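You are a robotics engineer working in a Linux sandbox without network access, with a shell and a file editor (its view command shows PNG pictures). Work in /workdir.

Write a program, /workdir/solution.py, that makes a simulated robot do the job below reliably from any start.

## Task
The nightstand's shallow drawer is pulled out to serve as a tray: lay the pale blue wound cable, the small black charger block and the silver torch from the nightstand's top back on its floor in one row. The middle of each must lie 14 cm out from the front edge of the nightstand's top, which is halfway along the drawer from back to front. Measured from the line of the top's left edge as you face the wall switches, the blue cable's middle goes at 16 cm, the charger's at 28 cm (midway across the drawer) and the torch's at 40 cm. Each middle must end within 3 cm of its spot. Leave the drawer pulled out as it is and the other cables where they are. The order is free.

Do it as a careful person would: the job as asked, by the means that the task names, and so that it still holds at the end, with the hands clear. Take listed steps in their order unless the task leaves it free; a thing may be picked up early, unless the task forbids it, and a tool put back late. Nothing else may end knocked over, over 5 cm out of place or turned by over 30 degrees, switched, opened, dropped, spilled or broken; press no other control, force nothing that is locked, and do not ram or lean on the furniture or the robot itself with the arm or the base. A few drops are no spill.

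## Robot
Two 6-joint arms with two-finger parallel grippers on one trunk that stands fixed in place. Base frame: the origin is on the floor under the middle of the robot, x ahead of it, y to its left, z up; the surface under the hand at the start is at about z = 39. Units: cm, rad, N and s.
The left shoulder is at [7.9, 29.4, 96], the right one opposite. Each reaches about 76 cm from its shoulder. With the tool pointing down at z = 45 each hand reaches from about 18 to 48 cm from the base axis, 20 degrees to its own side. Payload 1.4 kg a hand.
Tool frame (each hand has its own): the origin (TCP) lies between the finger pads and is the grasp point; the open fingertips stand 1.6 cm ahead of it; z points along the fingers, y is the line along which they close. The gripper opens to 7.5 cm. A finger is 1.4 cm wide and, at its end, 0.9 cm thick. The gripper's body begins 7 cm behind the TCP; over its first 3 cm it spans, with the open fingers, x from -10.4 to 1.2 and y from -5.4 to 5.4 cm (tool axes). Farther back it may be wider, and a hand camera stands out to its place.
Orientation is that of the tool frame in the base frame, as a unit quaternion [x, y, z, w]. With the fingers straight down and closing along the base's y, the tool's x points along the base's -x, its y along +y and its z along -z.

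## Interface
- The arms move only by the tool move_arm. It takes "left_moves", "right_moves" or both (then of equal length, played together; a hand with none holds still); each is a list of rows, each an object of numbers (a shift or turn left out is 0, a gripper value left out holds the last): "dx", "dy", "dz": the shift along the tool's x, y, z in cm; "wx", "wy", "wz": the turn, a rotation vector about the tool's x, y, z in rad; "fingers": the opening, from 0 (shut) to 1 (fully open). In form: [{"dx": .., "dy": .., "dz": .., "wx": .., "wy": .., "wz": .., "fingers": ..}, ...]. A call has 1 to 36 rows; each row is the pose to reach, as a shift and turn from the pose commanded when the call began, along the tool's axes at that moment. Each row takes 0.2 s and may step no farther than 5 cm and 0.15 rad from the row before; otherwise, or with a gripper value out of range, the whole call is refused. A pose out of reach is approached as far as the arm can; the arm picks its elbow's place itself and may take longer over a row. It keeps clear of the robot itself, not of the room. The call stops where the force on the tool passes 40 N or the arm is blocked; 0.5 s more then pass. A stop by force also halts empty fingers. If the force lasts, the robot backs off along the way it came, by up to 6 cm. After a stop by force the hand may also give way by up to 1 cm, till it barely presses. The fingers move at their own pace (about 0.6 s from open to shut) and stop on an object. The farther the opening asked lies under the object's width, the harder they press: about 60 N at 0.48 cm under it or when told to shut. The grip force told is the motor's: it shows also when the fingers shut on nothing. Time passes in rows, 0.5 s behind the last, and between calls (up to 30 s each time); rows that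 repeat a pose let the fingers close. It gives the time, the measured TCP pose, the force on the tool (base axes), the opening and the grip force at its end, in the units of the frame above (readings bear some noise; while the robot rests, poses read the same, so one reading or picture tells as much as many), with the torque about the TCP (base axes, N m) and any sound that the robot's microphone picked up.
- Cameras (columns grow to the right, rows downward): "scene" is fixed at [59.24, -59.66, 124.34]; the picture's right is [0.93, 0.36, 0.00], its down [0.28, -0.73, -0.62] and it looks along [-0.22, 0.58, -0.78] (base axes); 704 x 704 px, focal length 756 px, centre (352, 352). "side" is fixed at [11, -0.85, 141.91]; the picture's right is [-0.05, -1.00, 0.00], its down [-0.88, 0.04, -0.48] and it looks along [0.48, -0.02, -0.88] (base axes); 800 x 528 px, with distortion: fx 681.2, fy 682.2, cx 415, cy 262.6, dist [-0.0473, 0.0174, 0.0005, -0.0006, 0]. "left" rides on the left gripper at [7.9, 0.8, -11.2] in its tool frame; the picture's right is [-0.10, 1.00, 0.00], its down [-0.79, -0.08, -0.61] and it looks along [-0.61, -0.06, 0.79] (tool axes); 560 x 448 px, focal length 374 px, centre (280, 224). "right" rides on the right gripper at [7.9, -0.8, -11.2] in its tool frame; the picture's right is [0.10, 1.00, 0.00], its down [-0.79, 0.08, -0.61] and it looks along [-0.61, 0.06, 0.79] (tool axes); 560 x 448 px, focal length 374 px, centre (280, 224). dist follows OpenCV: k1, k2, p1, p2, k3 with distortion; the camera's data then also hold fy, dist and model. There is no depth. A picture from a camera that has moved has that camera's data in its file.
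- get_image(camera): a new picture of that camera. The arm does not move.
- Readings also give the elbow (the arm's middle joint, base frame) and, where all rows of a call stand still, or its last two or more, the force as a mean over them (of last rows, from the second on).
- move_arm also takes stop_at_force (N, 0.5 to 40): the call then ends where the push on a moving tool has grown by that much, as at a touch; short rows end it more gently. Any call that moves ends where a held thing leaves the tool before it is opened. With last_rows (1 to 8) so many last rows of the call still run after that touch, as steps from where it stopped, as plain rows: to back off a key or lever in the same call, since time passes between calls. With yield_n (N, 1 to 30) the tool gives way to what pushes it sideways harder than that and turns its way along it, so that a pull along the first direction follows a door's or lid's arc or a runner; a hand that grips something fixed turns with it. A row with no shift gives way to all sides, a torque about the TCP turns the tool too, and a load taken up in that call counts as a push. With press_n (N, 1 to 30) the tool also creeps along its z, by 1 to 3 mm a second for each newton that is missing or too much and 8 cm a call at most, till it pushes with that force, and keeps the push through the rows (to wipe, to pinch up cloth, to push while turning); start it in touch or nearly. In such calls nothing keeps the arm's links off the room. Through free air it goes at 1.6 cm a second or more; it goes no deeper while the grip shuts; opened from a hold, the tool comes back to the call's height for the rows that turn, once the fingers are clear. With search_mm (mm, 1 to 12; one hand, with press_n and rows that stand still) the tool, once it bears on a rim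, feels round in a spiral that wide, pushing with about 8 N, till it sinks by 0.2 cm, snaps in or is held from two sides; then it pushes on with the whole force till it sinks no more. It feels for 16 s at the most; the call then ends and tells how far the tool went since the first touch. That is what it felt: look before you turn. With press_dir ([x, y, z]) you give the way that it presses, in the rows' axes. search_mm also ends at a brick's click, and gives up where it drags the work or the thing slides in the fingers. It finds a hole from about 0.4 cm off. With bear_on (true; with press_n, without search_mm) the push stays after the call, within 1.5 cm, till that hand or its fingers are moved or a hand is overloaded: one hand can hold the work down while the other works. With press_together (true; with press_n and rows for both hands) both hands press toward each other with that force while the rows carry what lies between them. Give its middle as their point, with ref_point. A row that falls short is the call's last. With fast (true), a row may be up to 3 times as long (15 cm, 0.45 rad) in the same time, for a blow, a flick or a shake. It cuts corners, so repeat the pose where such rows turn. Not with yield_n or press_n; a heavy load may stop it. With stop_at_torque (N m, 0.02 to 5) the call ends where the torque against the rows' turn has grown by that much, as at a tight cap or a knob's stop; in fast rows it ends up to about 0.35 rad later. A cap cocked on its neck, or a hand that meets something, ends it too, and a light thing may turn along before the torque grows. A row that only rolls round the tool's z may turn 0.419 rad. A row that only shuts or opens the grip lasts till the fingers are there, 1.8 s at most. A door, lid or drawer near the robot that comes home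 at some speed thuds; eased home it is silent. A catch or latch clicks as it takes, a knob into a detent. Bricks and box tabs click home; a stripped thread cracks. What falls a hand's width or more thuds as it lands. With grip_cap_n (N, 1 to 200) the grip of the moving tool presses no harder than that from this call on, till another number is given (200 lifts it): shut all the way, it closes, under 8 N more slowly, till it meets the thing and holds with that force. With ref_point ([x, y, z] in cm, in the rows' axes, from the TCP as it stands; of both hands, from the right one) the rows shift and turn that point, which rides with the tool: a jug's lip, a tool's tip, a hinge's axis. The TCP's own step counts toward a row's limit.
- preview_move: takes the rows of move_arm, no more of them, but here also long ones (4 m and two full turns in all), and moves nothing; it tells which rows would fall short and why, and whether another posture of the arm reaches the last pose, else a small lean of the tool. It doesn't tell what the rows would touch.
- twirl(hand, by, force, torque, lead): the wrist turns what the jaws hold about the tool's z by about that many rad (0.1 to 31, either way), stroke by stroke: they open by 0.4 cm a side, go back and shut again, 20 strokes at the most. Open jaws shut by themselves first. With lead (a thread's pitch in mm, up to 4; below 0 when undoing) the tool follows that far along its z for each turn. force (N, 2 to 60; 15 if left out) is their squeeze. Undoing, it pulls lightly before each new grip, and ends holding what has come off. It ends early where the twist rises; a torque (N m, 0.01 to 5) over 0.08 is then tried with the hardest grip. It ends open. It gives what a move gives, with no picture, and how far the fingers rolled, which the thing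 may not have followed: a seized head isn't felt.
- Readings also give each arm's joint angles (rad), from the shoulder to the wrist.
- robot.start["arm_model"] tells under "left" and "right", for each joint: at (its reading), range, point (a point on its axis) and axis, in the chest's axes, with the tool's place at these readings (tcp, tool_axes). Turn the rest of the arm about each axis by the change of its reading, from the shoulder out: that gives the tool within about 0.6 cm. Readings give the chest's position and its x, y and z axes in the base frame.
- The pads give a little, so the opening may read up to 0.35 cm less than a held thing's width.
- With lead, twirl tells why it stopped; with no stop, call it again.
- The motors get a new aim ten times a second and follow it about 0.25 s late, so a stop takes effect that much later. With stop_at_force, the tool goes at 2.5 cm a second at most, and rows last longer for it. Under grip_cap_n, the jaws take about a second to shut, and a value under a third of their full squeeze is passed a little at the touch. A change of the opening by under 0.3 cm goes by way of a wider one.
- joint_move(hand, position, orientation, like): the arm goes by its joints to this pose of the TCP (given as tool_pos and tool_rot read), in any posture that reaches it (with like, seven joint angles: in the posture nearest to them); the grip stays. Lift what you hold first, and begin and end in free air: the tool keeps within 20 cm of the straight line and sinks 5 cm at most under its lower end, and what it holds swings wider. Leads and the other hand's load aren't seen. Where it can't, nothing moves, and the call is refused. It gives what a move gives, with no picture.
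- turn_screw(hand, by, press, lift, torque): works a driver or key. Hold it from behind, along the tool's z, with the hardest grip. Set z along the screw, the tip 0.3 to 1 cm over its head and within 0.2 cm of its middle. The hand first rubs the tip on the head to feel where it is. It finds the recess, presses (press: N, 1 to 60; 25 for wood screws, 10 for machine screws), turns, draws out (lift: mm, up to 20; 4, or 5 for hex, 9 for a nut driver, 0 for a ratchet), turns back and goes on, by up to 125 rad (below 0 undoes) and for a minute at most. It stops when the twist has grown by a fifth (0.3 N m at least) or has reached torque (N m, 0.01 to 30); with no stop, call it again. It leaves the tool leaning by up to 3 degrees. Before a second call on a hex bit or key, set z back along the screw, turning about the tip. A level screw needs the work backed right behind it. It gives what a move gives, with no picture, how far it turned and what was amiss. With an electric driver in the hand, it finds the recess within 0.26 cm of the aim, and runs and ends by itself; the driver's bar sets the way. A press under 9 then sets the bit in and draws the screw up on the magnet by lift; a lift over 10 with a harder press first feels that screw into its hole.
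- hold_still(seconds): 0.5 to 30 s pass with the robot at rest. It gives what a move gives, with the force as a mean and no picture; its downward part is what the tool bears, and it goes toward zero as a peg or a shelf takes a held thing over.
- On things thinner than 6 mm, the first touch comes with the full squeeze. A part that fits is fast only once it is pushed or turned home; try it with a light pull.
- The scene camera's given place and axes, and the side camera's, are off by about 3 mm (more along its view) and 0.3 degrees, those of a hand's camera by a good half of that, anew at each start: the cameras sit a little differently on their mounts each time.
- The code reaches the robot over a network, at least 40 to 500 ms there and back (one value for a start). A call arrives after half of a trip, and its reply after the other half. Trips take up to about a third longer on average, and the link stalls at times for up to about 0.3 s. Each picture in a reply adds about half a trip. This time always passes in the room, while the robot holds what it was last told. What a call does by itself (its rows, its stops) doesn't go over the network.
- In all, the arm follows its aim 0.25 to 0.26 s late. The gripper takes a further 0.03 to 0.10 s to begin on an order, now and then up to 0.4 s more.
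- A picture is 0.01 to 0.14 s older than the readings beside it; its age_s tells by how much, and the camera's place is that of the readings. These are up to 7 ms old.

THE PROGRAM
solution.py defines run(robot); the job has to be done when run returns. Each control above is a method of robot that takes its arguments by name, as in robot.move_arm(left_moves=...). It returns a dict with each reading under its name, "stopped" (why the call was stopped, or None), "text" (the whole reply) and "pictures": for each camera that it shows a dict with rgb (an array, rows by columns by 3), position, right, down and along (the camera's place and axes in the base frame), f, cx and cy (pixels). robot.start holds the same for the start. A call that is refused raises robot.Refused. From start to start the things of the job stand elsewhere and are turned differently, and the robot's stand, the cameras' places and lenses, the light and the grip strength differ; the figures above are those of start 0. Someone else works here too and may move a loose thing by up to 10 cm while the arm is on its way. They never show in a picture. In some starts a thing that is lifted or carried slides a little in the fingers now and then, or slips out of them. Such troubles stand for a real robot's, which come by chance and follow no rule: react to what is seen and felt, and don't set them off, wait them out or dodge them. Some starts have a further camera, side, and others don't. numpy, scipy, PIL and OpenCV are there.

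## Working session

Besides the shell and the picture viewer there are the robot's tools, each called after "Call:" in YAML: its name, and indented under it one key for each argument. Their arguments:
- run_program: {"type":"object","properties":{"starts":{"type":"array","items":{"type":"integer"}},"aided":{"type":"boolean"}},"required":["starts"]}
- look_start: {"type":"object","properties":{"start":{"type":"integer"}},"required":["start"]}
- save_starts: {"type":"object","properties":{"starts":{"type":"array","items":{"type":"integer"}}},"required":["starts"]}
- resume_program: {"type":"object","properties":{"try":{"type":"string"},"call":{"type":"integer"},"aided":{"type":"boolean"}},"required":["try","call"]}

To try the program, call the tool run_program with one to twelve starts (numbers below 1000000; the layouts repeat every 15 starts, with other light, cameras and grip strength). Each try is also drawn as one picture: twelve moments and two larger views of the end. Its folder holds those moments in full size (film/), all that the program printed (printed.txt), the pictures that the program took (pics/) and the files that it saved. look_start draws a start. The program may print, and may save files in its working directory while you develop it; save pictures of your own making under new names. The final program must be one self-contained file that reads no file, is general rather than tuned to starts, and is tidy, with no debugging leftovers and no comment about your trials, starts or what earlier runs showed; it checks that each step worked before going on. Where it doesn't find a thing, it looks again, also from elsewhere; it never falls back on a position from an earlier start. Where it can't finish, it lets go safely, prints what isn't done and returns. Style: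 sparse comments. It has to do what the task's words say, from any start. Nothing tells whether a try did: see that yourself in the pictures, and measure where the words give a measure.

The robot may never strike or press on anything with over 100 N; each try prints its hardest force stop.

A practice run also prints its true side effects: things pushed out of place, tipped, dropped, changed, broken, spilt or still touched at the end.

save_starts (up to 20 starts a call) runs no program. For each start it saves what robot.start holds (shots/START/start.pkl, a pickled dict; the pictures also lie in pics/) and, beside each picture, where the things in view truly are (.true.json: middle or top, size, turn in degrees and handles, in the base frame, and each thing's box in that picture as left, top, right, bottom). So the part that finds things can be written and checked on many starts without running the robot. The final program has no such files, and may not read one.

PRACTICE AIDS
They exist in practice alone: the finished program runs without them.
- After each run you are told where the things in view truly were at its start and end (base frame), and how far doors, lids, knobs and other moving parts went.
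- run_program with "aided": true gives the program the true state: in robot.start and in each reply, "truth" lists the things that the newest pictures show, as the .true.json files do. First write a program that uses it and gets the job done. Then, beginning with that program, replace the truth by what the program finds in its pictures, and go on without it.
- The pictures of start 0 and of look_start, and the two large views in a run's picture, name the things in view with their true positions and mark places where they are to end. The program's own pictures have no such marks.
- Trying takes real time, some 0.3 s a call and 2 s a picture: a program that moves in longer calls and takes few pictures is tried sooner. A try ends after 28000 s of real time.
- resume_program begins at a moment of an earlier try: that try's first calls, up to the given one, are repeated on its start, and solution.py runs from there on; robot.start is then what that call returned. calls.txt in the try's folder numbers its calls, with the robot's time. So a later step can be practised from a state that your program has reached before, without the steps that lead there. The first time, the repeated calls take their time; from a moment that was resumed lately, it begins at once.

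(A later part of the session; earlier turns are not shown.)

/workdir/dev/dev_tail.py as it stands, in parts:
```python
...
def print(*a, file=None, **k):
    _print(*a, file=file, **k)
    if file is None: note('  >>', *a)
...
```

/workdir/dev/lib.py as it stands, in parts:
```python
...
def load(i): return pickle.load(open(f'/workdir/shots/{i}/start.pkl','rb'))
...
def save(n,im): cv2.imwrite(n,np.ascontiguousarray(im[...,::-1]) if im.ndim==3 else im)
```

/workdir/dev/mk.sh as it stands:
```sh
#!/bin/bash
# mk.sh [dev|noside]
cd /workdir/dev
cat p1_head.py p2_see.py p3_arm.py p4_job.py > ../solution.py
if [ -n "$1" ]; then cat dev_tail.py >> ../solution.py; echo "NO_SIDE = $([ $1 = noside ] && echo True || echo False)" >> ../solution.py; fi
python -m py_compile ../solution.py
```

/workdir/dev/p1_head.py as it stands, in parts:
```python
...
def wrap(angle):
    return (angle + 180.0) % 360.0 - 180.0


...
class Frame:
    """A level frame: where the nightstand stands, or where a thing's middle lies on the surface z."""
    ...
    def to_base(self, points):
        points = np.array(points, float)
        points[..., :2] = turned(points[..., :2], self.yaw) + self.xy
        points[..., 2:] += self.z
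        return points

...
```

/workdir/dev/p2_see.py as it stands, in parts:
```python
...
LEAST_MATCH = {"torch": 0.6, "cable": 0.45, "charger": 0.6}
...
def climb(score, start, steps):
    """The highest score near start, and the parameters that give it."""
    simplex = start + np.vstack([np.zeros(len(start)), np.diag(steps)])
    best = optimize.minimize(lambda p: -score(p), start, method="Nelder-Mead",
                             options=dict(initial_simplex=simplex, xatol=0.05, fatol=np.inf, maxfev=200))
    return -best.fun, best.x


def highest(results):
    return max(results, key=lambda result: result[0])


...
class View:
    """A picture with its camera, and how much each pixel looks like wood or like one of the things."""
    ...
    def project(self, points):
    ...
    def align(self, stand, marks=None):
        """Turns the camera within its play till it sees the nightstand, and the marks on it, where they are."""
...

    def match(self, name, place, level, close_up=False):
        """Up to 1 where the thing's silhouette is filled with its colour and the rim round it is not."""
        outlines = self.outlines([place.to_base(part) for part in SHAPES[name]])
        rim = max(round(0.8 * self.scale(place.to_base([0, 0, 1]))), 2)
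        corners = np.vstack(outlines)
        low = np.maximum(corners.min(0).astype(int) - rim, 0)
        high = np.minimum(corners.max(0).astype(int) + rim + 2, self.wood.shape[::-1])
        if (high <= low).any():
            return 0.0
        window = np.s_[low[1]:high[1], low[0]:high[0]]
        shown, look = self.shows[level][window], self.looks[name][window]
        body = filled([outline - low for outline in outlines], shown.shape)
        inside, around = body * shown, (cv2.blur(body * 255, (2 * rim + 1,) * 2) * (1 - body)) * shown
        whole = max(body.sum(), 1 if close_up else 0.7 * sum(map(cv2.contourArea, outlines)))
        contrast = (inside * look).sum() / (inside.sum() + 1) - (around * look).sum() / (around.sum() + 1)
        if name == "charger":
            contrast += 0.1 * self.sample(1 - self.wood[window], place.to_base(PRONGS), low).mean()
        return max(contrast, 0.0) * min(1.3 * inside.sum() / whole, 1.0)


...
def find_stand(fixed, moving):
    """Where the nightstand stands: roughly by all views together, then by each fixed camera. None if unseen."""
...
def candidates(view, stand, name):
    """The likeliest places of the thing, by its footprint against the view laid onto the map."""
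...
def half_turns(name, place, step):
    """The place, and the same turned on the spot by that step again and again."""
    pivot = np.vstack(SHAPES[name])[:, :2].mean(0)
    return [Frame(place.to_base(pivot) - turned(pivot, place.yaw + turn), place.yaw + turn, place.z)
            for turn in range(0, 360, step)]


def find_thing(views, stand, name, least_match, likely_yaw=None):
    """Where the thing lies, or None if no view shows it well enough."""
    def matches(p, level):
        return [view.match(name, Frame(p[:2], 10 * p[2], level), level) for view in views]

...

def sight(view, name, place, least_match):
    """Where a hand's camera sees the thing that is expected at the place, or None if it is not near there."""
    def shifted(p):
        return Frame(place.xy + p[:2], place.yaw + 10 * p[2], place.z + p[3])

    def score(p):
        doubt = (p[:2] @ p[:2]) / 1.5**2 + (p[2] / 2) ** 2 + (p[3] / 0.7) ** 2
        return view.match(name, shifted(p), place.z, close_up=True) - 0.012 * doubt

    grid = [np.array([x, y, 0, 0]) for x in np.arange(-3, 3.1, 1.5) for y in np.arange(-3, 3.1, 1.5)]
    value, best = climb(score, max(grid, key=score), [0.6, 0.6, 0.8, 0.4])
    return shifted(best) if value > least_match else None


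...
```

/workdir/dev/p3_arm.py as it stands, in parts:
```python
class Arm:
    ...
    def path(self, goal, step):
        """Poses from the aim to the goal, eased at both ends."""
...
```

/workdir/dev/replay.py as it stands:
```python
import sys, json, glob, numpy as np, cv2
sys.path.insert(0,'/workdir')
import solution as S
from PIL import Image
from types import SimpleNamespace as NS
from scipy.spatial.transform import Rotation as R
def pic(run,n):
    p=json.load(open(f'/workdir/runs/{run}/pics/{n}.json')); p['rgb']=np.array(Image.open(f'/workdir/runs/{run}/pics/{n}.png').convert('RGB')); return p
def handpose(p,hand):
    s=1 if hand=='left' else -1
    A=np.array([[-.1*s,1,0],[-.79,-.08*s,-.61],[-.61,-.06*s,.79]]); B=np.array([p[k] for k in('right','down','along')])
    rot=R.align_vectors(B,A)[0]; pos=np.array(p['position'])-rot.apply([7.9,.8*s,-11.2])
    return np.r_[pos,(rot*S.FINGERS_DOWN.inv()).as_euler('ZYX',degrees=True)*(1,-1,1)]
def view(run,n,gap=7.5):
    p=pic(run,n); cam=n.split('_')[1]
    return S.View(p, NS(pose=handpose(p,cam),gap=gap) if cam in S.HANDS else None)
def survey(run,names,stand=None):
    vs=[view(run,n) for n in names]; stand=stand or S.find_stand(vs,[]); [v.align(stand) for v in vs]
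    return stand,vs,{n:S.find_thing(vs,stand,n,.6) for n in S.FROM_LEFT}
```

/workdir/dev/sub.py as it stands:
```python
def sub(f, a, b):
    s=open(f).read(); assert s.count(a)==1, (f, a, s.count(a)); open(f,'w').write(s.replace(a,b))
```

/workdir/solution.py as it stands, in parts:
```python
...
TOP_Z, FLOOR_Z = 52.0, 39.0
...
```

View /tmp/cab.png

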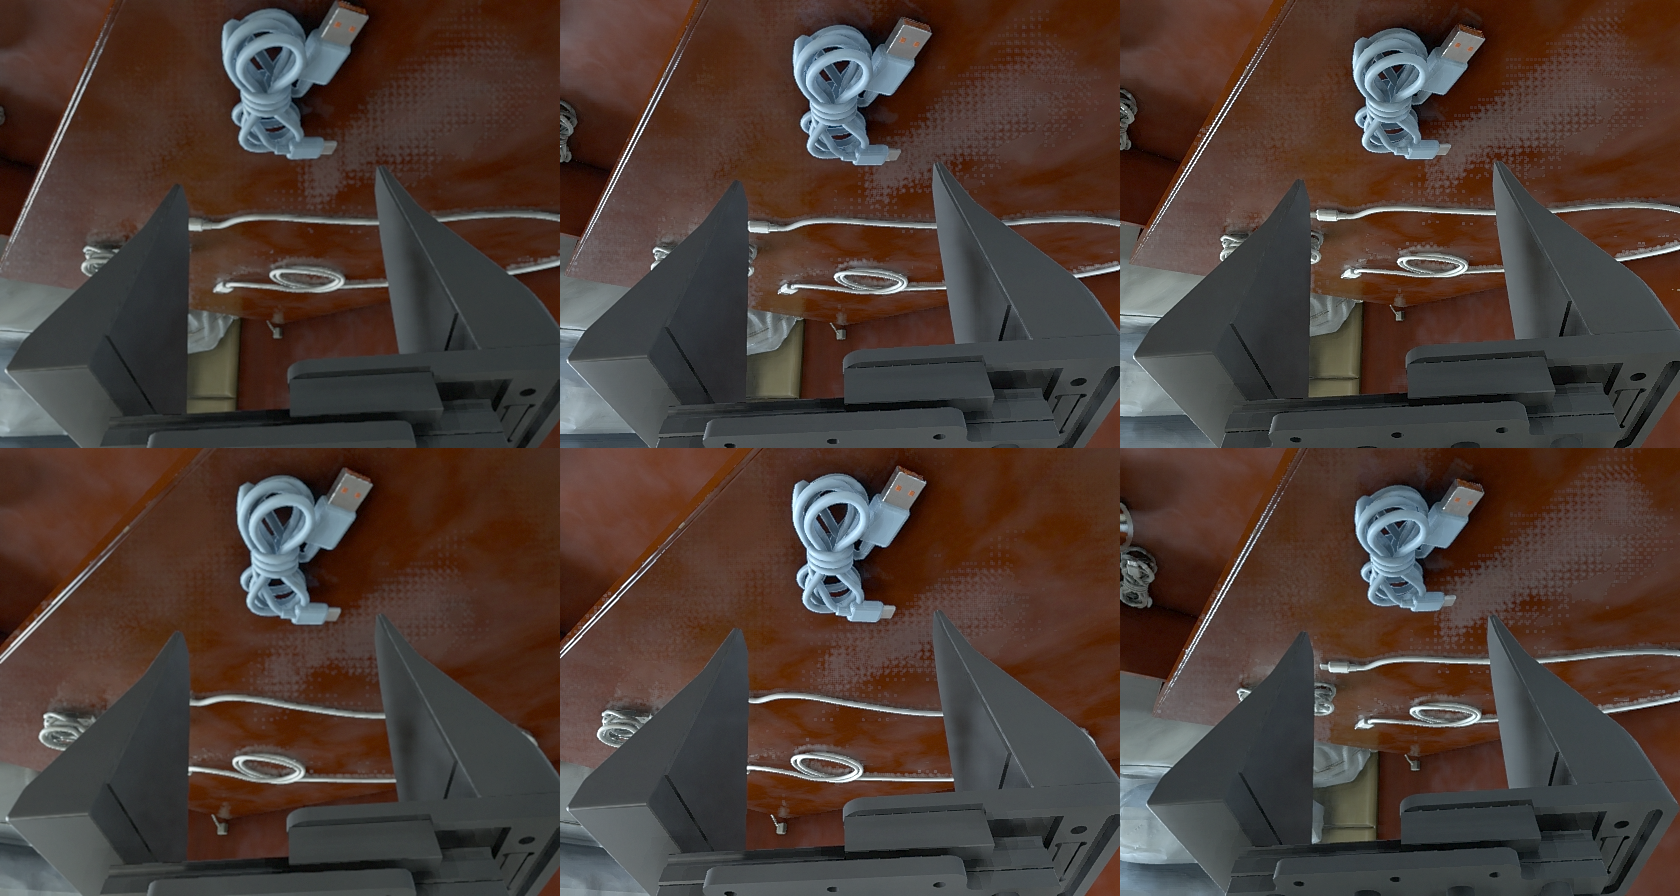

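```bash
cd /workdir/dev; nproc; cat > t_flip.py <<'EOF'
from replay import *
import os
from multiprocessing import Pool
np.set_printoptions(precision=2, suppress=True, linewidth=200)
def both(vs,p):
    out=[]
    for st in S.half_turns('torch',p,180):
        f=lambda q:[v.match('torch',S.Frame(q[:2],10*q[2],p.z),p.z) for v in vs]
        sc,q=S.climb(lambda q:sum(f(q)),np.r_[st.xy,st.yaw/10],[.6,.6,1.])
        out.append((np.array(f(q)),q[:2],round(S.wrap(10*q[2]))))
    return out
def one(run):
    names=sorted(n[:-4] for n in os.listdir(f'/workdir/runs/{run}/pics') if n.endswith('png'))[4:]
    vs=[view(run,n) for n in names[:2]]; st=S.find_stand(vs,[]); [v.align(st) for v in vs]
    p=S.find_thing(vs,st,'torch',.6)
    if p is None: return run,None
    a,b=both(vs,p)
    return run,a,b,a[0].sum()-b[0].sum()
if __name__=='__main__':
    runs=sorted(os.path.basename(d) for d in glob.glob('/workdir/runs/04[23]_*'))
    with Pool(3) as P:
        for r in P.imap(one,runs): print(*r)
EOF
python t_flip.py
```

```text
2
042_start50022 (array([0.73, 0.82], dtype=float32), array([ 66.84, -16.75]), 1) (array([0.64, 0.59], dtype=float32), array([ 67.43, -16.87]), 174) 0.32539654
042_start50023 (array([0.72, 0.87], dtype=float32), array([ 68.49, -25.69]), 1) (array([0.47, 0.67], dtype=float32), array([ 68.78, -25.62]), -175) 0.44863188
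042_start50024 (array([0.63, 0.85], dtype=float32), array([ 67.48, -22.8 ]), 0) (array([0.64, 0.61], dtype=float32), array([ 67.81, -22.57]), -178) 0.22905445
042_start61200 (array([0.77, 0.91], dtype=float32), array([ 63.51, -25.36]), 1) (array([0.59, 0.65], dtype=float32), array([ 64.16, -25.35]), -176) 0.43189907
042_start61201 (array([0.88, 0.83], dtype=float32), array([ 63.28, -22.97]), 1) (array([0.67, 0.63], dtype=float32), array([ 63.46, -22.88]), 179) 0.40809262
042_start61202 (array([0.03, 0.89], dtype=float32), array([ 65.38, -20.12]), 0) (array([0.08, 0.44], dtype=float32), array([ 68.85, -19.99]), -174) 0.39696258
042_start61203 (array([0.53, 0.88]), array([ 69.24, -24.82]), 0) (array([0.54, 0.66]), array([ 69.39, -24.82]), -176) 0.2085856833552191
042_start61204 (array([0.83, 0.88], dtype=float32), array([ 65.38, -18.32]), 1) (array([0.63, 0.66], dtype=float32), array([ 65.38, -18.35]), 177) 0.42556703
042_start61205 (array([0.4 , 0.89], dtype=float32), array([ 65.21, -19.89]), 0) (array([0.34, 0.62], dtype=float32), array([ 65.58, -19.82]), -177) 0.321447
042_start61206 (array([0.45, 0.84], dtype=float32), array([ 67.31, -30.33]), 0) (array([0.36, 0.65], dtype=float32), array([ 67.65, -30.36]), -175) 0.27652168
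042_start61207 (array([0.83, 0.87], dtype=float32), array([ 66.79, -22.04]), 1) (array([0.67, 0.63], dtype=float32), array([ 66.92, -22.  ]), -179) 0.40908718
042_start61208 (array([0.89, 0.81], dtype=float32), array([ 63.83, -15.94]), 1) (array([0.63, 0.64], dtype=float32), array([ 64.02, -15.94]), -178) 0.42159283
043_start61209 (array([0.86, 0.88], dtype=float32), array([ 61.93, -11.45]), 0) (array([0.61, 0.66], dtype=float32), array([ 62.17, -11.48]), -176) 0.46977854
043_start61210 (array([0.09, 0.89]), array([ 69.79, -25.34]), -176) (array([0.09, 0.88]), array([ 69.5 , -25.33]), 0) 0.002627284359889792
043_start61211 (array([0.86, 0.89], dtype=float32), array([ 61.41, -29.13]), 1) (array([0.87, 0.64], dtype=float32), array([ 61.49, -29.32]), 179) 0.24112773
043_start61212 (array([0.72, 0.89], dtype=float32), array([ 67.32, -17.76]), 0) (array([0.72, 0.67], dtype=float32), array([ 67.43, -17.74]), -176) 0.22004712
043_start61213 (array([0.73, 0.86], dtype=float32), array([ 69.29, -25.76]), 0) (array([0.51, 0.43], dtype=float32), array([ 71.4 , -25.36]), -170) 0.6532608
043_start61214 (array([0.74, 0.82], dtype=float32), array([ 67.28, -22.94]), 0) (array([0.6 , 0.64], dtype=float32), array([ 67.35, -23.08]), 177) 0.31417036
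043_start82506 (array([0.44, 0.9 ]), array([ 67.28, -30.52]), 1) (array([0.44, 0.9 ]), array([ 67.51, -30.48]), -177) 0.005767394397654613
043_start82507 (array([0.61, 0.83], dtype=float32), array([ 66.51, -22.01]), 1) (array([0.66, 0.51], dtype=float32), array([ 66.81, -22.25]), 170) 0.27284837
043_start82508 (array([0.55, 0.81], dtype=float32), array([ 63.37, -16.18]), -1) (array([0.6 , 0.53], dtype=float32), array([ 63.93, -15.97]), -174) 0.22644293
043_start82509 (array([0.82, 0.85], dtype=float32), array([ 62.26, -11.73]), 1) (array([0.63, 0.66], dtype=float32), array([ 62.61, -11.66]), -178) 0.37299442
043_start82510 (array([0.27, 0.87]), array([ 69.98, -25.74]), 1) (array([0.28, 0.75]), array([ 70.09, -25.84]), -177) 0.1161697540331601
043_start82511 (array([0.57, 0.83]), array([ 61.85, -29.42]), 0) (array([0.57, 0.64]), array([ 62.4 , -29.58]), 177) 0.18399148708955648
```

```bash
cd /workdir/dev; cat > t_flip2.py <<'EOF'
from replay import *
import os
tiles=[]
for run in ('043_start61210','043_start82506','043_start82510'):
    names=sorted(n[:-4] for n in os.listdir(f'/workdir/runs/{run}/pics') if n.endswith('png'))[4:]
    vs=[view(run,n) for n in names[:2]]; st=S.find_stand(vs,[]); [v.align(st) for v in vs]
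    p=S.find_thing(vs,st,'torch',.6); row=[]
    for v,n in zip(vs,names):
        c=v.project(p.to_base([[0,0,2]]))[0].astype(int)
        im=(255*(pic(run,n)['rgb']/255.)**.7).astype(np.uint8)
        lk=(np.dstack([v.looks['torch']*v.shows[52.],v.looks['torch'],v.shows[52.]*.5])*255).astype(np.uint8)
        for a in (im,lk):
            a=cv2.copyMakeBorder(a,80,80,80,80,0)
            row.append(cv2.resize(a[c[1]:c[1]+160,c[0]:c[0]+160],(320,320),interpolation=cv2.INTER_CUBIC))
    row.append(cv2.resize(pic(run,names[2])['rgb'],(400,320)))
    tiles.append(np.hstack(row))
Image.fromarray(np.vstack(tiles)).save('/tmp/flip.png')
EOF
python t_flip2.py
```

```text
(no output)
```

View /tmp/flip.png

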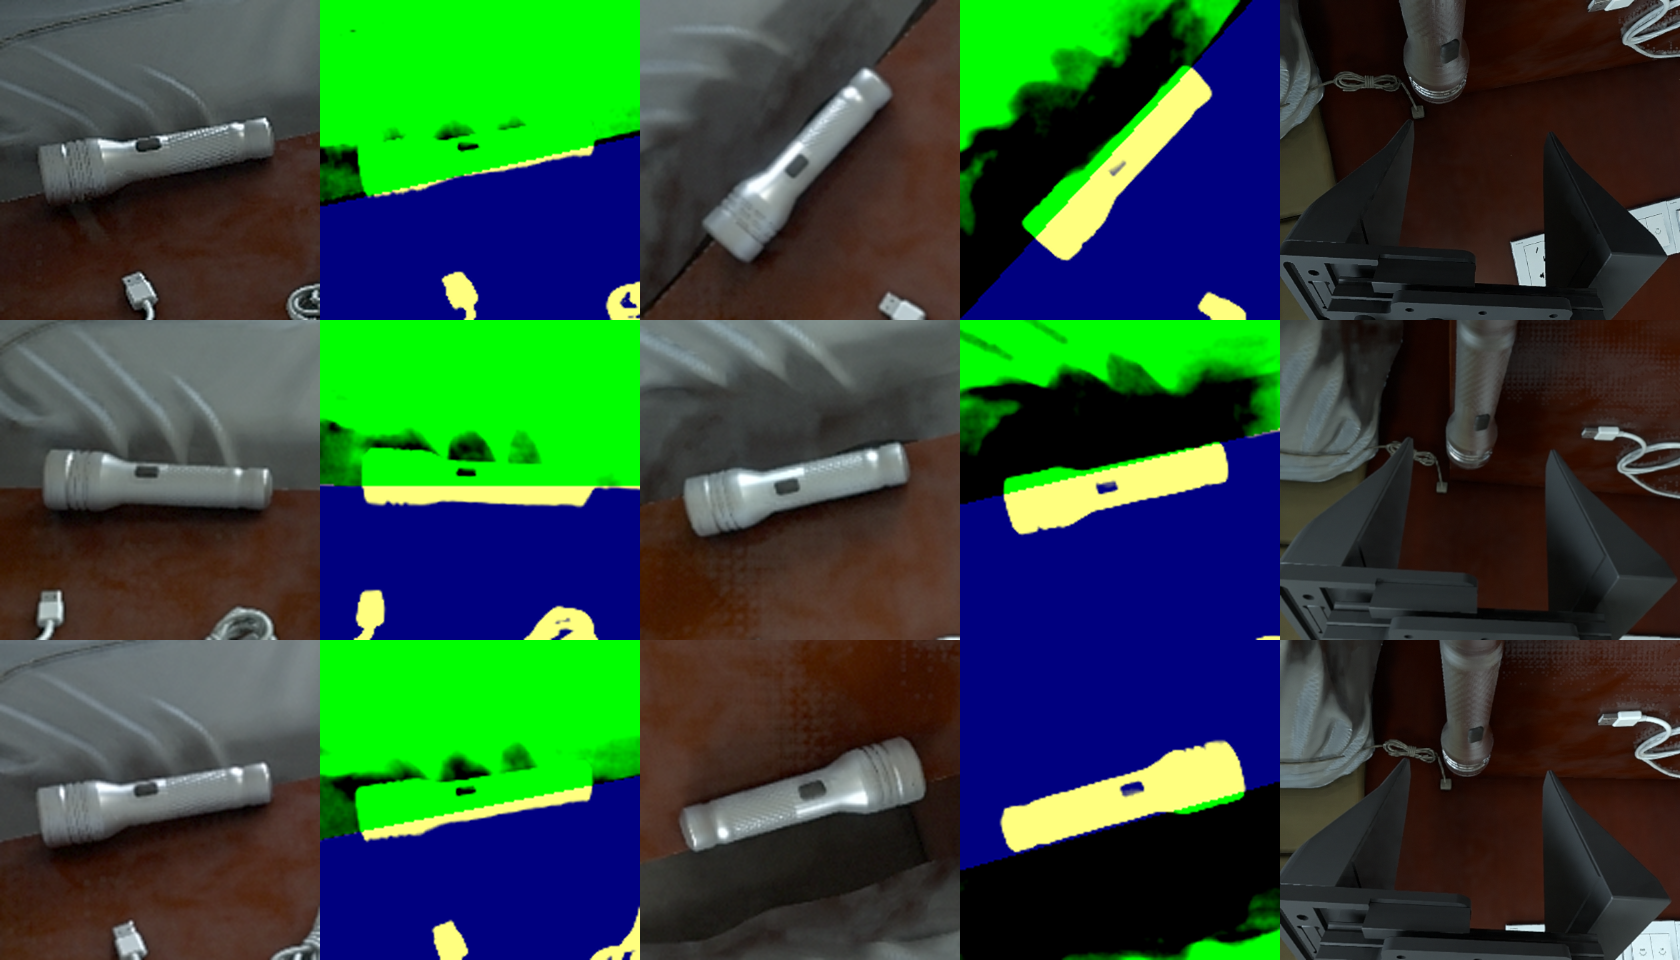

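```bash
cd /workdir/dev; mkdir -p old/v2; ls old/v2; cat sub.py; cat > t_flip3.py <<'EOF'
from replay import *
import os, lib, copy
from multiprocessing import Pool
np.set_printoptions(precision=2, suppress=True, linewidth=200)
def judge(tag,vs):
    st=S.find_stand(vs,[]); [v.align(st) for v in vs]
    p=S.find_thing(vs,st,'torch',.6)
    if p is None: return tag,None
    out=[]
    for s in S.half_turns('torch',p,180):
        f=lambda q,vs=vs:[v.match('torch',S.Frame(q[:2],10*q[2],p.z),p.z) for v in vs]
        sc,q=S.climb(lambda q:sum(f(q)),np.r_[s.xy,s.yaw/10],[.6,.6,1.])
        un=[copy.copy(v) for v in vs]
        for v in un: v.shows={52.:v.free,39.:v.free}
        out.append((abs(S.wrap(10*q[2]))<90,np.array(f(q)),np.array(f(q,un))))
    out.sort(key=lambda o:not o[0])
    return tag,out[0][1]-out[1][1],out[0][2]-out[1][2]
def one(a):
    if isinstance(a,int):
        St=lib.load(a); return judge(a,[S.View(St['pictures'][c]) for c in ('scene','side')])
    names=sorted(n[:-4] for n in os.listdir(f'/workdir/runs/{a}/pics') if n.endswith('png'))[4:]
    return judge(a,[view(a,n) for n in names[:2]])
if __name__=='__main__':
    runs=sorted(os.path.basename(d) for d in glob.glob('/workdir/runs/04[23]_*'))+sorted(map(int,os.listdir('/workdir/shots')))
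    with Pool(2) as P: res=P.map(one,runs)
    import pickle; pickle.dump(res,open('/tmp/flip3.pkl','wb'))
    for r in res:
        if r[1] is None: print(r)
        elif min(r[1].sum(),r[2].sum())<0.15: print(*r)
EOF
time python t_flip3.py
```

```text
p1_head.py
p2_see.py
p3_arm.py
p4_job.py
def sub(f, a, b):
    s=open(f).read(); assert s.count(a)==1, (f, a, s.count(a)); open(f,'w').write(s.replace(a,b))
043_start61210 [-0. -0.] [0.02 0.16]
043_start82506 [-0.    0.01] [0.12 0.2 ]
043_start82510 [-0.    0.12] [0.03 0.19]
2005 [0.   0.01] [-0.    0.16]
2031 [-0.01  0.14] [0.05 0.26]
2035 [-0.01  0.01] [0.18 0.21]
731003 [-0.08  0.15] [0.1  0.15]
731005 [-0.    0.04] [0.09 0.21]
731016 [ 0.24 -0.03] [ 0.24 -0.09]
real	3m12.024s
user	6m5.062s
sys	0m1.601s
```

```bash
cd /workdir/dev; for f in p1_head p2_see p3_arm p4_job; do cmp $f.py old/v2/$f.py; done; python - <<'EOF'
from sub import sub
f='p2_see.py'
sub(f,'''    def match(self, name, place, level, close_up=False):
        """Up to 1 where the thing's silhouette is filled with its colour and the rim round it is not."""''',
'''    def match(self, name, place, shown, close_up=False):
        """Up to 1 where, of the pixels shown, the thing's silhouette has its colour and the rim round it has not."""''')
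sub(f,'shown, look = self.shows[level][window], self.looks[name][window]','shown, look = shown[window], self.looks[name][window]')
s=open(f).read()
a=s.index('    def matches(p, level):'); b=s.index('def sight(')
s=s[:a]+'''    def matches(place):
        return [view.match(name, place, view.shows[place.z]) for view in views]

    def fitted(start):
        score, p = climb(lambda p: sum(matches(Frame(p[:2], 10 * p[2], start.z))),
                         np.r_[start.xy, start.yaw / 10], [0.6, 0.6, 1.0])
        return score, Frame(p[:2], wrap(10 * p[2]), start.z)

    def merit(score, place):
        if place.z == TOP_Z:  # at the top's edge, only the flank that stands out past the wood tells head from tail
            score = (score + sum(view.match(name, place, view.free) for view in views)) / 2
        return score + 0.03 * len(views) * (likely_yaw is not None and abs(wrap(place.yaw - likely_yaw)) < 45)

    guesses = [guess for view in views for guess in candidates(view, stand, name)]
    fits = [fitted(start) for guess in guesses for start in half_turns(name, guess, 90 if name == "charger" else 180)]
    if not fits:
        return None
    _, best = highest(fits)
    _, best = highest((merit(score, place), place) for score, place in fits if np.linalg.norm(place.xy - best.xy) < 3)
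    return best if max(matches(best)) > least_match else None


'''+s[b:]
s=s.replace('view.match(name, shifted(p), place.z, close_up=True)','view.match(name, shifted(p), view.free, close_up=True)')
open(f,'w').write(s)
EOF
./mk.sh; grep -n "\.match(" ../solution.py; awk 'length>120' ../solution.py
cat > t_cmp.py <<'EOF'
import sys, os, glob, json, numpy as np, lib
sys.path.insert(0,'/workdir')
import solution as N, final_v2 as O
from replay import pic, handpose, NS
from multiprocessing import Pool
np.set_printoptions(precision=1, suppress=True, linewidth=200)
def mk(S,run,n):
    p=pic(run,n); cam=n.split('_')[1]
    return S.View(p, NS(pose=handpose(p,cam),gap=7.5) if cam in S.HANDS else None)
def diff(tag,make,stand=None):
    out=[]; res=[]
    for S in (O,N):
        vs=make(S); stand=stand or S.find_stand(vs,[]); [v.align(stand) for v in vs]
        res.append({n:S.find_thing(vs,stand,n,l) for n,l in S.LEAST_MATCH.items()})
    for n in res[0]:
        a,b=res[0][n],res[1][n]
        if (a is None)!=(b is None) or a and (np.linalg.norm(a.xy-b.xy)>.4 or abs(N.wrap(a.yaw-b.yaw))>6): out.append((tag,n,a,b))
    return stand,out
def one(a):
    if isinstance(a,int):
        St=lib.load(a); return 1,diff(a,lambda S:[S.View(St['pictures'][c]) for c in ('scene','side')])[1]
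    names=sorted(n[:-4] for n in os.listdir(f'/workdir/runs/{a}/pics') if n.endswith('png'))[4:]
    stand=None; out=[]; k=0
    for x,y in zip(names,names[1:]):
        if x.endswith('scene') and y.endswith('side'):
            stand,o=diff((a,x),lambda S:[mk(S,a,x),mk(S,a,y)],stand); out+=o; k+=1
    return k,out
if __name__=='__main__':
    runs=sorted(os.path.basename(d) for d in glob.glob('/workdir/runs/04[23]_*'))+sorted(map(int,os.listdir('/workdir/shots')))
    n=0
    with Pool(2) as P:
        for k,out in P.imap(one,runs):
            n+=k
            for o in out: print(*o,flush=True)
    print(n,'surveys')
EOF
time python t_cmp.py
```

```text
578:        return [view.match(name, place, view.shows[place.z]) for view in views]
587:            score = (score + sum(view.match(name, place, view.free) for view in views)) / 2
606:        return view.match(name, shifted(p), view.free, close_up=True) - 0.012 * doubt
('043_start61210', '006_scene') torch Frame(xy=array([ 69.8, -25.3]), yaw=np.float64(-176.38583311289574), z=52.0) Frame(xy=array([ 69.6, -25.4]), yaw=np.float64(0.3350200647674342), z=52.0)
('043_start61210', '018_scene') torch Frame(xy=array([ 69.8, -25.3]), yaw=np.float64(-176.43343820668304), z=52.0) Frame(xy=array([ 69.6, -25.4]), yaw=np.float64(0.6384291187983706), z=52.0)
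246 surveys
real	7m37.752s
user	14m55.091s
sys	0m5.193s
```

```bash
cd /workdir; dev/mk.sh dev
```

```text
(no output)
```

Call:
run_program:
  starts: [61210,82506,61214,61212,50022]
  aided: true

```text
start 61210: the program ran to its end; ended at 558 s after 302 calls; force stops 1, the hardest at 40 N; side effects: hank was dropped, not set down; picture: runs/046_start61210/film.png
truly, at the start (base frame, cm): charger middle [56.7, 7.0, 53.1], turned -90.0 degrees; nightstand drawer top [38.0, 0.1, 39.0], turned -90.0 degrees; torch middle [69.7, -26.1, 54.2], turned 0.0 degrees; wound cable middle [57.4, 19.6, 52.9], turned -10.0 degrees; wound cable middle [60.4, -7.1, 53.4], turned -139.0 degrees; small plug middle [61.8, 0.4, 52.3], turned 123.0 degrees; wound cable middle [46.8, -17.9, 40.1], turned -90.0 degrees; nightstand drawer middle [40.0, 0.1, 41.9], slid to 30.0 (shut 0.0, open 30.0); wide plug middle [73.3, -13.2, 52.4], turned -171.0 degrees; handset middle [36.4, -57.7, 60.6], turned -90.0 degrees
truly, at the end (base frame, cm): charger middle [37.5, 0.4, 40.1], turned -139.0 degrees; nightstand drawer top [38.0, 0.1, 39.0], turned -90.0 degrees; torch middle [37.8, -11.6, 41.2], turned 25.0 degrees; wound cable middle [49.7, 12.3, 39.9], turned -97.0 degrees; handset cord middle [12.2, -63.3, 55.9]; star key middle [32.3, -63.4, 58.5], slid to -0.0 (shut 0.0, open 0.2); zero key middle [32.3, -65.6, 58.5], slid to -0.0 (shut 0.0, open 0.2); hash key middle [32.3, -67.8, 58.5], slid to -0.0 (shut 0.0, open 0.2); seven key middle [34.7, -63.4, 58.5], slid to -0.0 (shut 0.0, open 0.2); eight key middle [34.7, -65.6, 58.5], slid to -0.0 (shut 0.0, open 0.2); handset middle [36.4, -57.7, 60.6], turned -90.0 degrees; nine key middle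 [34.7, -67.8, 58.5], slid to -0.0 (shut 0.0, open 0.2); four key middle [37.1, -63.4, 58.5], slid to -0.0 (shut 0.0, open 0.2); five key middle [37.1, -65.6, 58.5], slid to -0.0 (shut 0.0, open 0.2)
truly, parts that move: nightstand drawer slides from 0 (shut) to 300 (open) mm: 300 at the start, 300 to 300 on the way, 300 at the end; star key slides from 0 (shut) to 2 (open) mm: -0 at the start, -0 to -0 on the way, -0 at the end; zero key slides from 0 (shut) to 2 (open) mm: -0 at the start, -0 to -0 on the way, -0 at the end; hash key slides from 0 (shut) to 2 (open) mm: -0 at the start, -0 to -0 on the way, -0 at the end; seven key slides from 0 (shut) to 2 (open) mm: -0 at the start, -0 to -0 on the way, -0 at the end; eight key slides from 0 (shut) to 2 (open) mm: -0 at the start, -0 to -0 on the way, -0 at the end; nine key slides from 0 (shut) to 2 (open) mm: -0 at the start, -0 to -0 on the way, -0 at the end; four key slides from 0 (shut) to 2 (open) mm: -0 at the start, -0 to -0 on the way, -0 at the end
The right arm was stopped: stopped in row 5 (right hand): the held thing left the tool; the commanded pose is now the measured one
The left arm was stopped: stopped in row 10 (left hand): the held thing left the tool; the commanded pose is now the measured one
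The left arm was stopped: stopped in row 7 (left hand): the force on the tool passed its limit at 40 N (the readings are from after the stop); the commanded pose is now the measured one
Done: the torch lies 0.1 cm from its spot.
Not done: the cable lies 11.7 cm from its spot.
Done: the charger lies 0.4 cm from its spot.

start 82506: the program ran to its end; ended at 311 s after 174 calls; force stops 0; side effects: none; picture: runs/046_start82506/film.png
truly, at the start (base frame, cm): charger middle [56.7, 2.0, 53.1], turned -90.0 degrees; nightstand drawer top [38.0, -5.0, 39.0], turned -90.0 degrees; torch middle [67.4, -30.6, 54.2], turned 0.0 degrees; wound cable middle [58.7, 12.4, 52.9], turned 166.0 degrees; wound cable middle [60.4, -12.1, 53.4], turned -139.0 degrees; nightstand drawer middle [40.0, -5.0, 41.9], slid to 30.0 (shut 0.0, open 30.0); small plug middle [61.8, -4.7, 52.3], turned 123.0 degrees; nightstand drawer ring middle [20.8, -5.0, 43.5], turned to 0.0 degrees (shut 0.0, open 100.0); wound cable middle [46.8, -22.9, 40.1], turned -90.0 degrees
truly, at the end (base frame, cm): charger middle [37.9, -4.1, 40.1], turned -145.0 degrees; nightstand drawer top [38.0, -5.0, 39.0], turned -90.0 degrees; torch middle [36.9, -16.4, 41.2], turned -57.0 degrees; wound cable middle [37.6, 7.5, 39.9], turned -128.0 degrees; handset cord middle [12.2, -68.3, 55.9]; zero key middle [32.3, -70.6, 58.5], slid to -0.0 (shut 0.0, open 0.2); hash key middle [32.3, -72.8, 58.5], slid to -0.0 (shut 0.0, open 0.2); handset middle [36.4, -62.7, 60.6], turned -90.0 degrees; eight key middle [34.7, -70.6, 58.5], slid to -0.0 (shut 0.0, open 0.2); nine key middle [34.7, -72.8, 58.5], slid to -0.0 (shut 0.0, open 0.2)
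truly, parts that move: nightstand drawer slides from 0 (shut) to 300 (open) mm: 300 at the start, 299.9 to 300 on the way, 299.9 at the end; nightstand drawer ring turns from 0 (shut) to 100 (open) degrees: 0 at the start, 0 to 0 on the way, 0 at the end; zero key slides from 0 (shut) to 2 (open) mm: -0 at the start, -0 to -0 on the way, -0 at the end; hash key slides from 0 (shut) to 2 (open) mm: -0 at the start, -0 to -0 on the way, -0 at the end; eight key slides from 0 (shut) to 2 (open) mm: -0 at the start, -0 to -0 on the way, -0 at the end; nine key slides from 0 (shut) to 2 (open) mm: -0 at the start, -0 to -0 on the way, -0 at the end; wall bed lamp switch turns from -4 (shut) to 4 (open) degrees: -4.5 at the start, -4.5 to -4.5 on the way, -4.5 at the end; room light switch turns from -4 (shut) to 4 (open) degrees: 4.5 at the start, 4.5 to 4.5 on the way, 4.5 at the end
The torch does not lie as the survey showed.
Done: the torch lies 1.4 cm from its spot.
Done: the cable lies 0.6 cm from its spot.
Done: the charger lies 0.9 cm from its spot.

start 61214: the program ran to its end; ended at 382 s after 279 calls; force stops 0; side effects: none; picture: runs/046_start61214/film.png
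truly, at the start (base frame, cm): charger middle [61.7, 7.0, 53.1], turned -90.0 degrees; nightstand drawer top [43.0, 0.0, 39.0], turned -90.0 degrees; torch middle [67.7, -22.6, 54.2], turned 0.0 degrees; wound cable middle [60.5, 15.8, 52.9], turned -83.0 degrees; wound cable middle [65.4, -7.1, 53.4], turned -139.0 degrees; nightstand drawer ring middle [25.8, 0.0, 43.5], turned to 0.0 degrees (shut 0.0, open 100.0); nightstand drawer middle [45.0, 0.0, 41.9], slid to 30.0 (shut 0.0, open 30.0); wound cable middle [51.8, -17.9, 40.1], turned -90.0 degrees; handset middle [41.4, -57.7, 60.6], turned -90.0 degrees; small plug middle [66.8, 0.3, 52.3], turned 123.0 degrees
truly, at the end (base frame, cm): charger middle [43.2, -0.2, 40.1], turned -153.0 degrees; nightstand drawer top [43.1, 0.0, 39.0], turned -90.0 degrees; torch middle [44.7, -10.6, 41.2], turned 36.0 degrees; wound cable middle [43.1, 12.8, 39.9], turned 23.0 degrees; handset cord middle [17.2, -63.3, 55.9]; star key middle [37.3, -63.4, 58.5], slid to -0.0 (shut 0.0, open 0.2); zero key middle [37.3, -65.6, 58.5], slid to -0.0 (shut 0.0, open 0.2)
truly, parts that move: nightstand drawer ring turns from 0 (shut) to 100 (open) degrees: 0 at the start, 0 to 0 on the way, 0 at the end; nightstand drawer slides from 0 (shut) to 300 (open) mm: 300 at the start, 299.1 to 300 on the way, 299.1 at the end; star key slides from 0 (shut) to 2 (open) mm: -0 at the start, -0 to -0 on the way, -0 at the end; zero key slides from 0 (shut) to 2 (open) mm: -0 at the start, -0 to -0 on the way, -0 at the end; night light switch turns from -4 (shut) to 4 (open) degrees: -4.5 at the start, -4.5 to -4.5 on the way, -4.5 at the end; window bed lamp switch turns from -4 (shut) to 4 (open) degrees: -4.5 at the start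, -4.5 to -4.5 on the way, -4.5 at the end; wall bed lamp switch turns from -4 (shut) to 4 (open) degrees: -4.5 at the start, -4.5 to -4.5 on the way, -4.5 at the end; one key slides from 0 (shut) to 2 (open) mm: -0 at the start, -0 to -0 on the way, -0 at the end
The torch does not lie as the survey showed.
The fingers got no firm hold of the torch.
The fingers got no firm hold of the cable.
Done: the torch lies 1.9 cm from its spot.
Done: the cable lies 0.8 cm from its spot.
Done: the charger lies 0.2 cm from its spot.

start 61212: the program ran to its end; ended at 319 s after 203 calls; force stops 0; side effects: none; picture: runs/046_start61212/film.png
truly, at the start (base frame, cm): charger middle [56.7, 12.0, 53.1], turned -90.0 degrees; nightstand drawer top [38.0, 5.0, 39.0], turned -90.0 degrees; torch middle [67.6, -17.1, 54.2], turned 0.0 degrees; wound cable middle [58.6, 22.3, 52.9], turned 85.0 degrees; wound cable middle [60.4, -2.1, 53.4], turned -139.0 degrees; wound cable middle [46.8, -12.9, 40.1], turned -90.0 degrees; nightstand drawer middle [40.0, 5.0, 41.9], slid to 30.0 (shut 0.0, open 30.0); small plug middle [61.8, 5.3, 52.3], turned 123.0 degrees; wide plug middle [73.3, -8.2, 52.4], turned -171.0 degrees; handset middle [36.4, -52.7, 60.6], turned -90.0 degrees
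truly, at the end (base frame, cm): charger middle [37.6, 5.6, 40.1], turned -140.0 degrees; nightstand drawer top [38.1, 5.0, 39.0], turned -90.0 degrees; torch middle [37.4, -6.4, 41.1], turned 27.0 degrees; wound cable middle [38.8, 17.9, 39.9], turned 60.0 degrees; handset cord middle [12.2, -58.3, 55.9]; hash key middle [32.3, -62.8, 58.5], slid to -0.0 (shut 0.0, open 0.2); zero key middle [32.3, -60.6, 58.5], slid to -0.0 (shut 0.0, open 0.2); star key middle [32.3, -58.4, 58.5], slid to -0.0 (shut 0.0, open 0.2); nine key middle [34.7, -62.8, 58.5], slid to -0.0 (shut 0.0, open 0.2); eight key middle [34.7, -60.6, 58.5], slid to -0.0 (shut 0.0, open 0.2); seven key middle [34.7, -58.4, 58.5], slid to -0.0 (shut 0.0, open 0.2)
truly, parts that move: nightstand drawer slides from 0 (shut) to 300 (open) mm: 300 at the start, 299.2 to 300 on the way, 299.2 at the end; hash key slides from 0 (shut) to 2 (open) mm: -0 at the start, -0 to -0 on the way, -0 at the end; zero key slides from 0 (shut) to 2 (open) mm: -0 at the start, -0 to -0 on the way, -0 at the end; star key slides from 0 (shut) to 2 (open) mm: -0 at the start, -0 to -0 on the way, -0 at the end; nine key slides from 0 (shut) to 2 (open) mm: -0 at the start, -0 to -0 on the way, -0 at the end; eight key slides from 0 (shut) to 2 (open) mm: -0 at the start, -0 to -0 on the way, -0 at the end; seven key slides from 0 (shut) to 2 (open) mm: -0 at the start, -0 to -0 on the way, -0 at the end; night light switch turns from -4 (shut) to 4 (open) degrees: -4.5 at the start, -4.5 to -4.5 on the way, -4.5 at the end
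The right arm was stopped: stopped in row 5 (right hand): the held thing left the tool; the commanded pose is now the measured one
Done: the torch lies 0.3 cm from its spot.
Done: the cable lies 1.1 cm from its spot.
Done: the charger lies 0.7 cm from its spot.

start 50022: the program ran to its end; ended at 375 s after 225 calls; force stops 0; side effects: none; picture: runs/046_start50022/film.png
truly, at the start (base frame, cm): charger middle [56.7, 12.0, 53.1], turned -90.0 degrees; nightstand drawer top [38.0, 5.1, 39.0], turned -90.0 degrees; torch middle [67.6, -17.1, 54.2], turned 0.0 degrees; wound cable middle [58.6, 22.3, 52.9], turned 85.0 degrees; wound cable middle [60.4, -2.1, 53.4], turned -139.0 degrees; wound cable middle [46.8, -12.9, 40.1], turned -90.0 degrees; nightstand drawer middle [40.0, 5.1, 41.9], slid to 30.0 (shut 0.0, open 30.0); small plug middle [61.8, 5.4, 52.3], turned 123.0 degrees; nightstand drawer ring middle [20.8, 5.1, 43.5], turned to 0.0 degrees (shut 0.0, open 100.0); wide plug middle [73.3, -8.2, 52.4], turned -171.0 degrees; handset middle [36.4, -52.7, 60.6], turned -90.0 degrees
truly, at the end (base frame, cm): charger middle [38.2, 5.5, 40.1], turned -139.0 degrees; nightstand drawer top [38.0, 5.1, 39.0], turned -90.0 degrees; torch middle [38.3, -6.3, 41.2], turned 29.0 degrees; wound cable middle [38.3, 17.2, 39.9], turned 66.0 degrees; handset cord middle [12.2, -58.3, 55.9]; hash key middle [32.3, -62.8, 58.5], slid to -0.0 (shut 0.0, open 0.2); zero key middle [32.3, -60.6, 58.5], slid to -0.0 (shut 0.0, open 0.2); star key middle [32.3, -58.4, 58.5], slid to -0.0 (shut 0.0, open 0.2); nine key middle [34.7, -62.8, 58.5], slid to -0.0 (shut 0.0, open 0.2); eight key middle [34.7, -60.6, 58.5], slid to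 -0.0 (shut 0.0, open 0.2); seven key middle [34.7, -58.4, 58.5], slid to -0.0 (shut 0.0, open 0.2)
truly, parts that move: nightstand drawer slides from 0 (shut) to 300 (open) mm: 300 at the start, 299.9 to 300 on the way, 299.9 at the end; nightstand drawer ring turns from 0 (shut) to 100 (open) degrees: 0 at the start, 0 to 0 on the way, 0 at the end; hash key slides from 0 (shut) to 2 (open) mm: -0 at the start, -0 to -0 on the way, -0 at the end; zero key slides from 0 (shut) to 2 (open) mm: -0 at the start, -0 to -0 on the way, -0 at the end; star key slides from 0 (shut) to 2 (open) mm: -0 at the start, -0 to -0 on the way, -0 at the end; nine key slides from 0 (shut) to 2 (open) mm: -0 at the start, -0 to -0 on the way, -0 at the end; eight key slides from 0 (shut) to 2 (open) mm: -0 at the start, -0 to -0 on the way, -0 at the end; seven key slides from 0 (shut) to 2 (open) mm: -0 at the start, -0 to -0 on the way, -0 at the end
The right arm was stopped: stopped in row 14 (right hand): the held thing left the tool; the commanded pose is now the measured one
The fingers got no firm hold of the torch.
The left arm was stopped: stopped in row 4 (left hand): the held thing left the tool; the commanded pose is now the measured one
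The fingers got no firm hold of the cable.
Done: the torch lies 0.8 cm from its spot.
Done: the cable lies 0.4 cm from its spot.
Done: the charger lies 1.0 cm from its spot.
```

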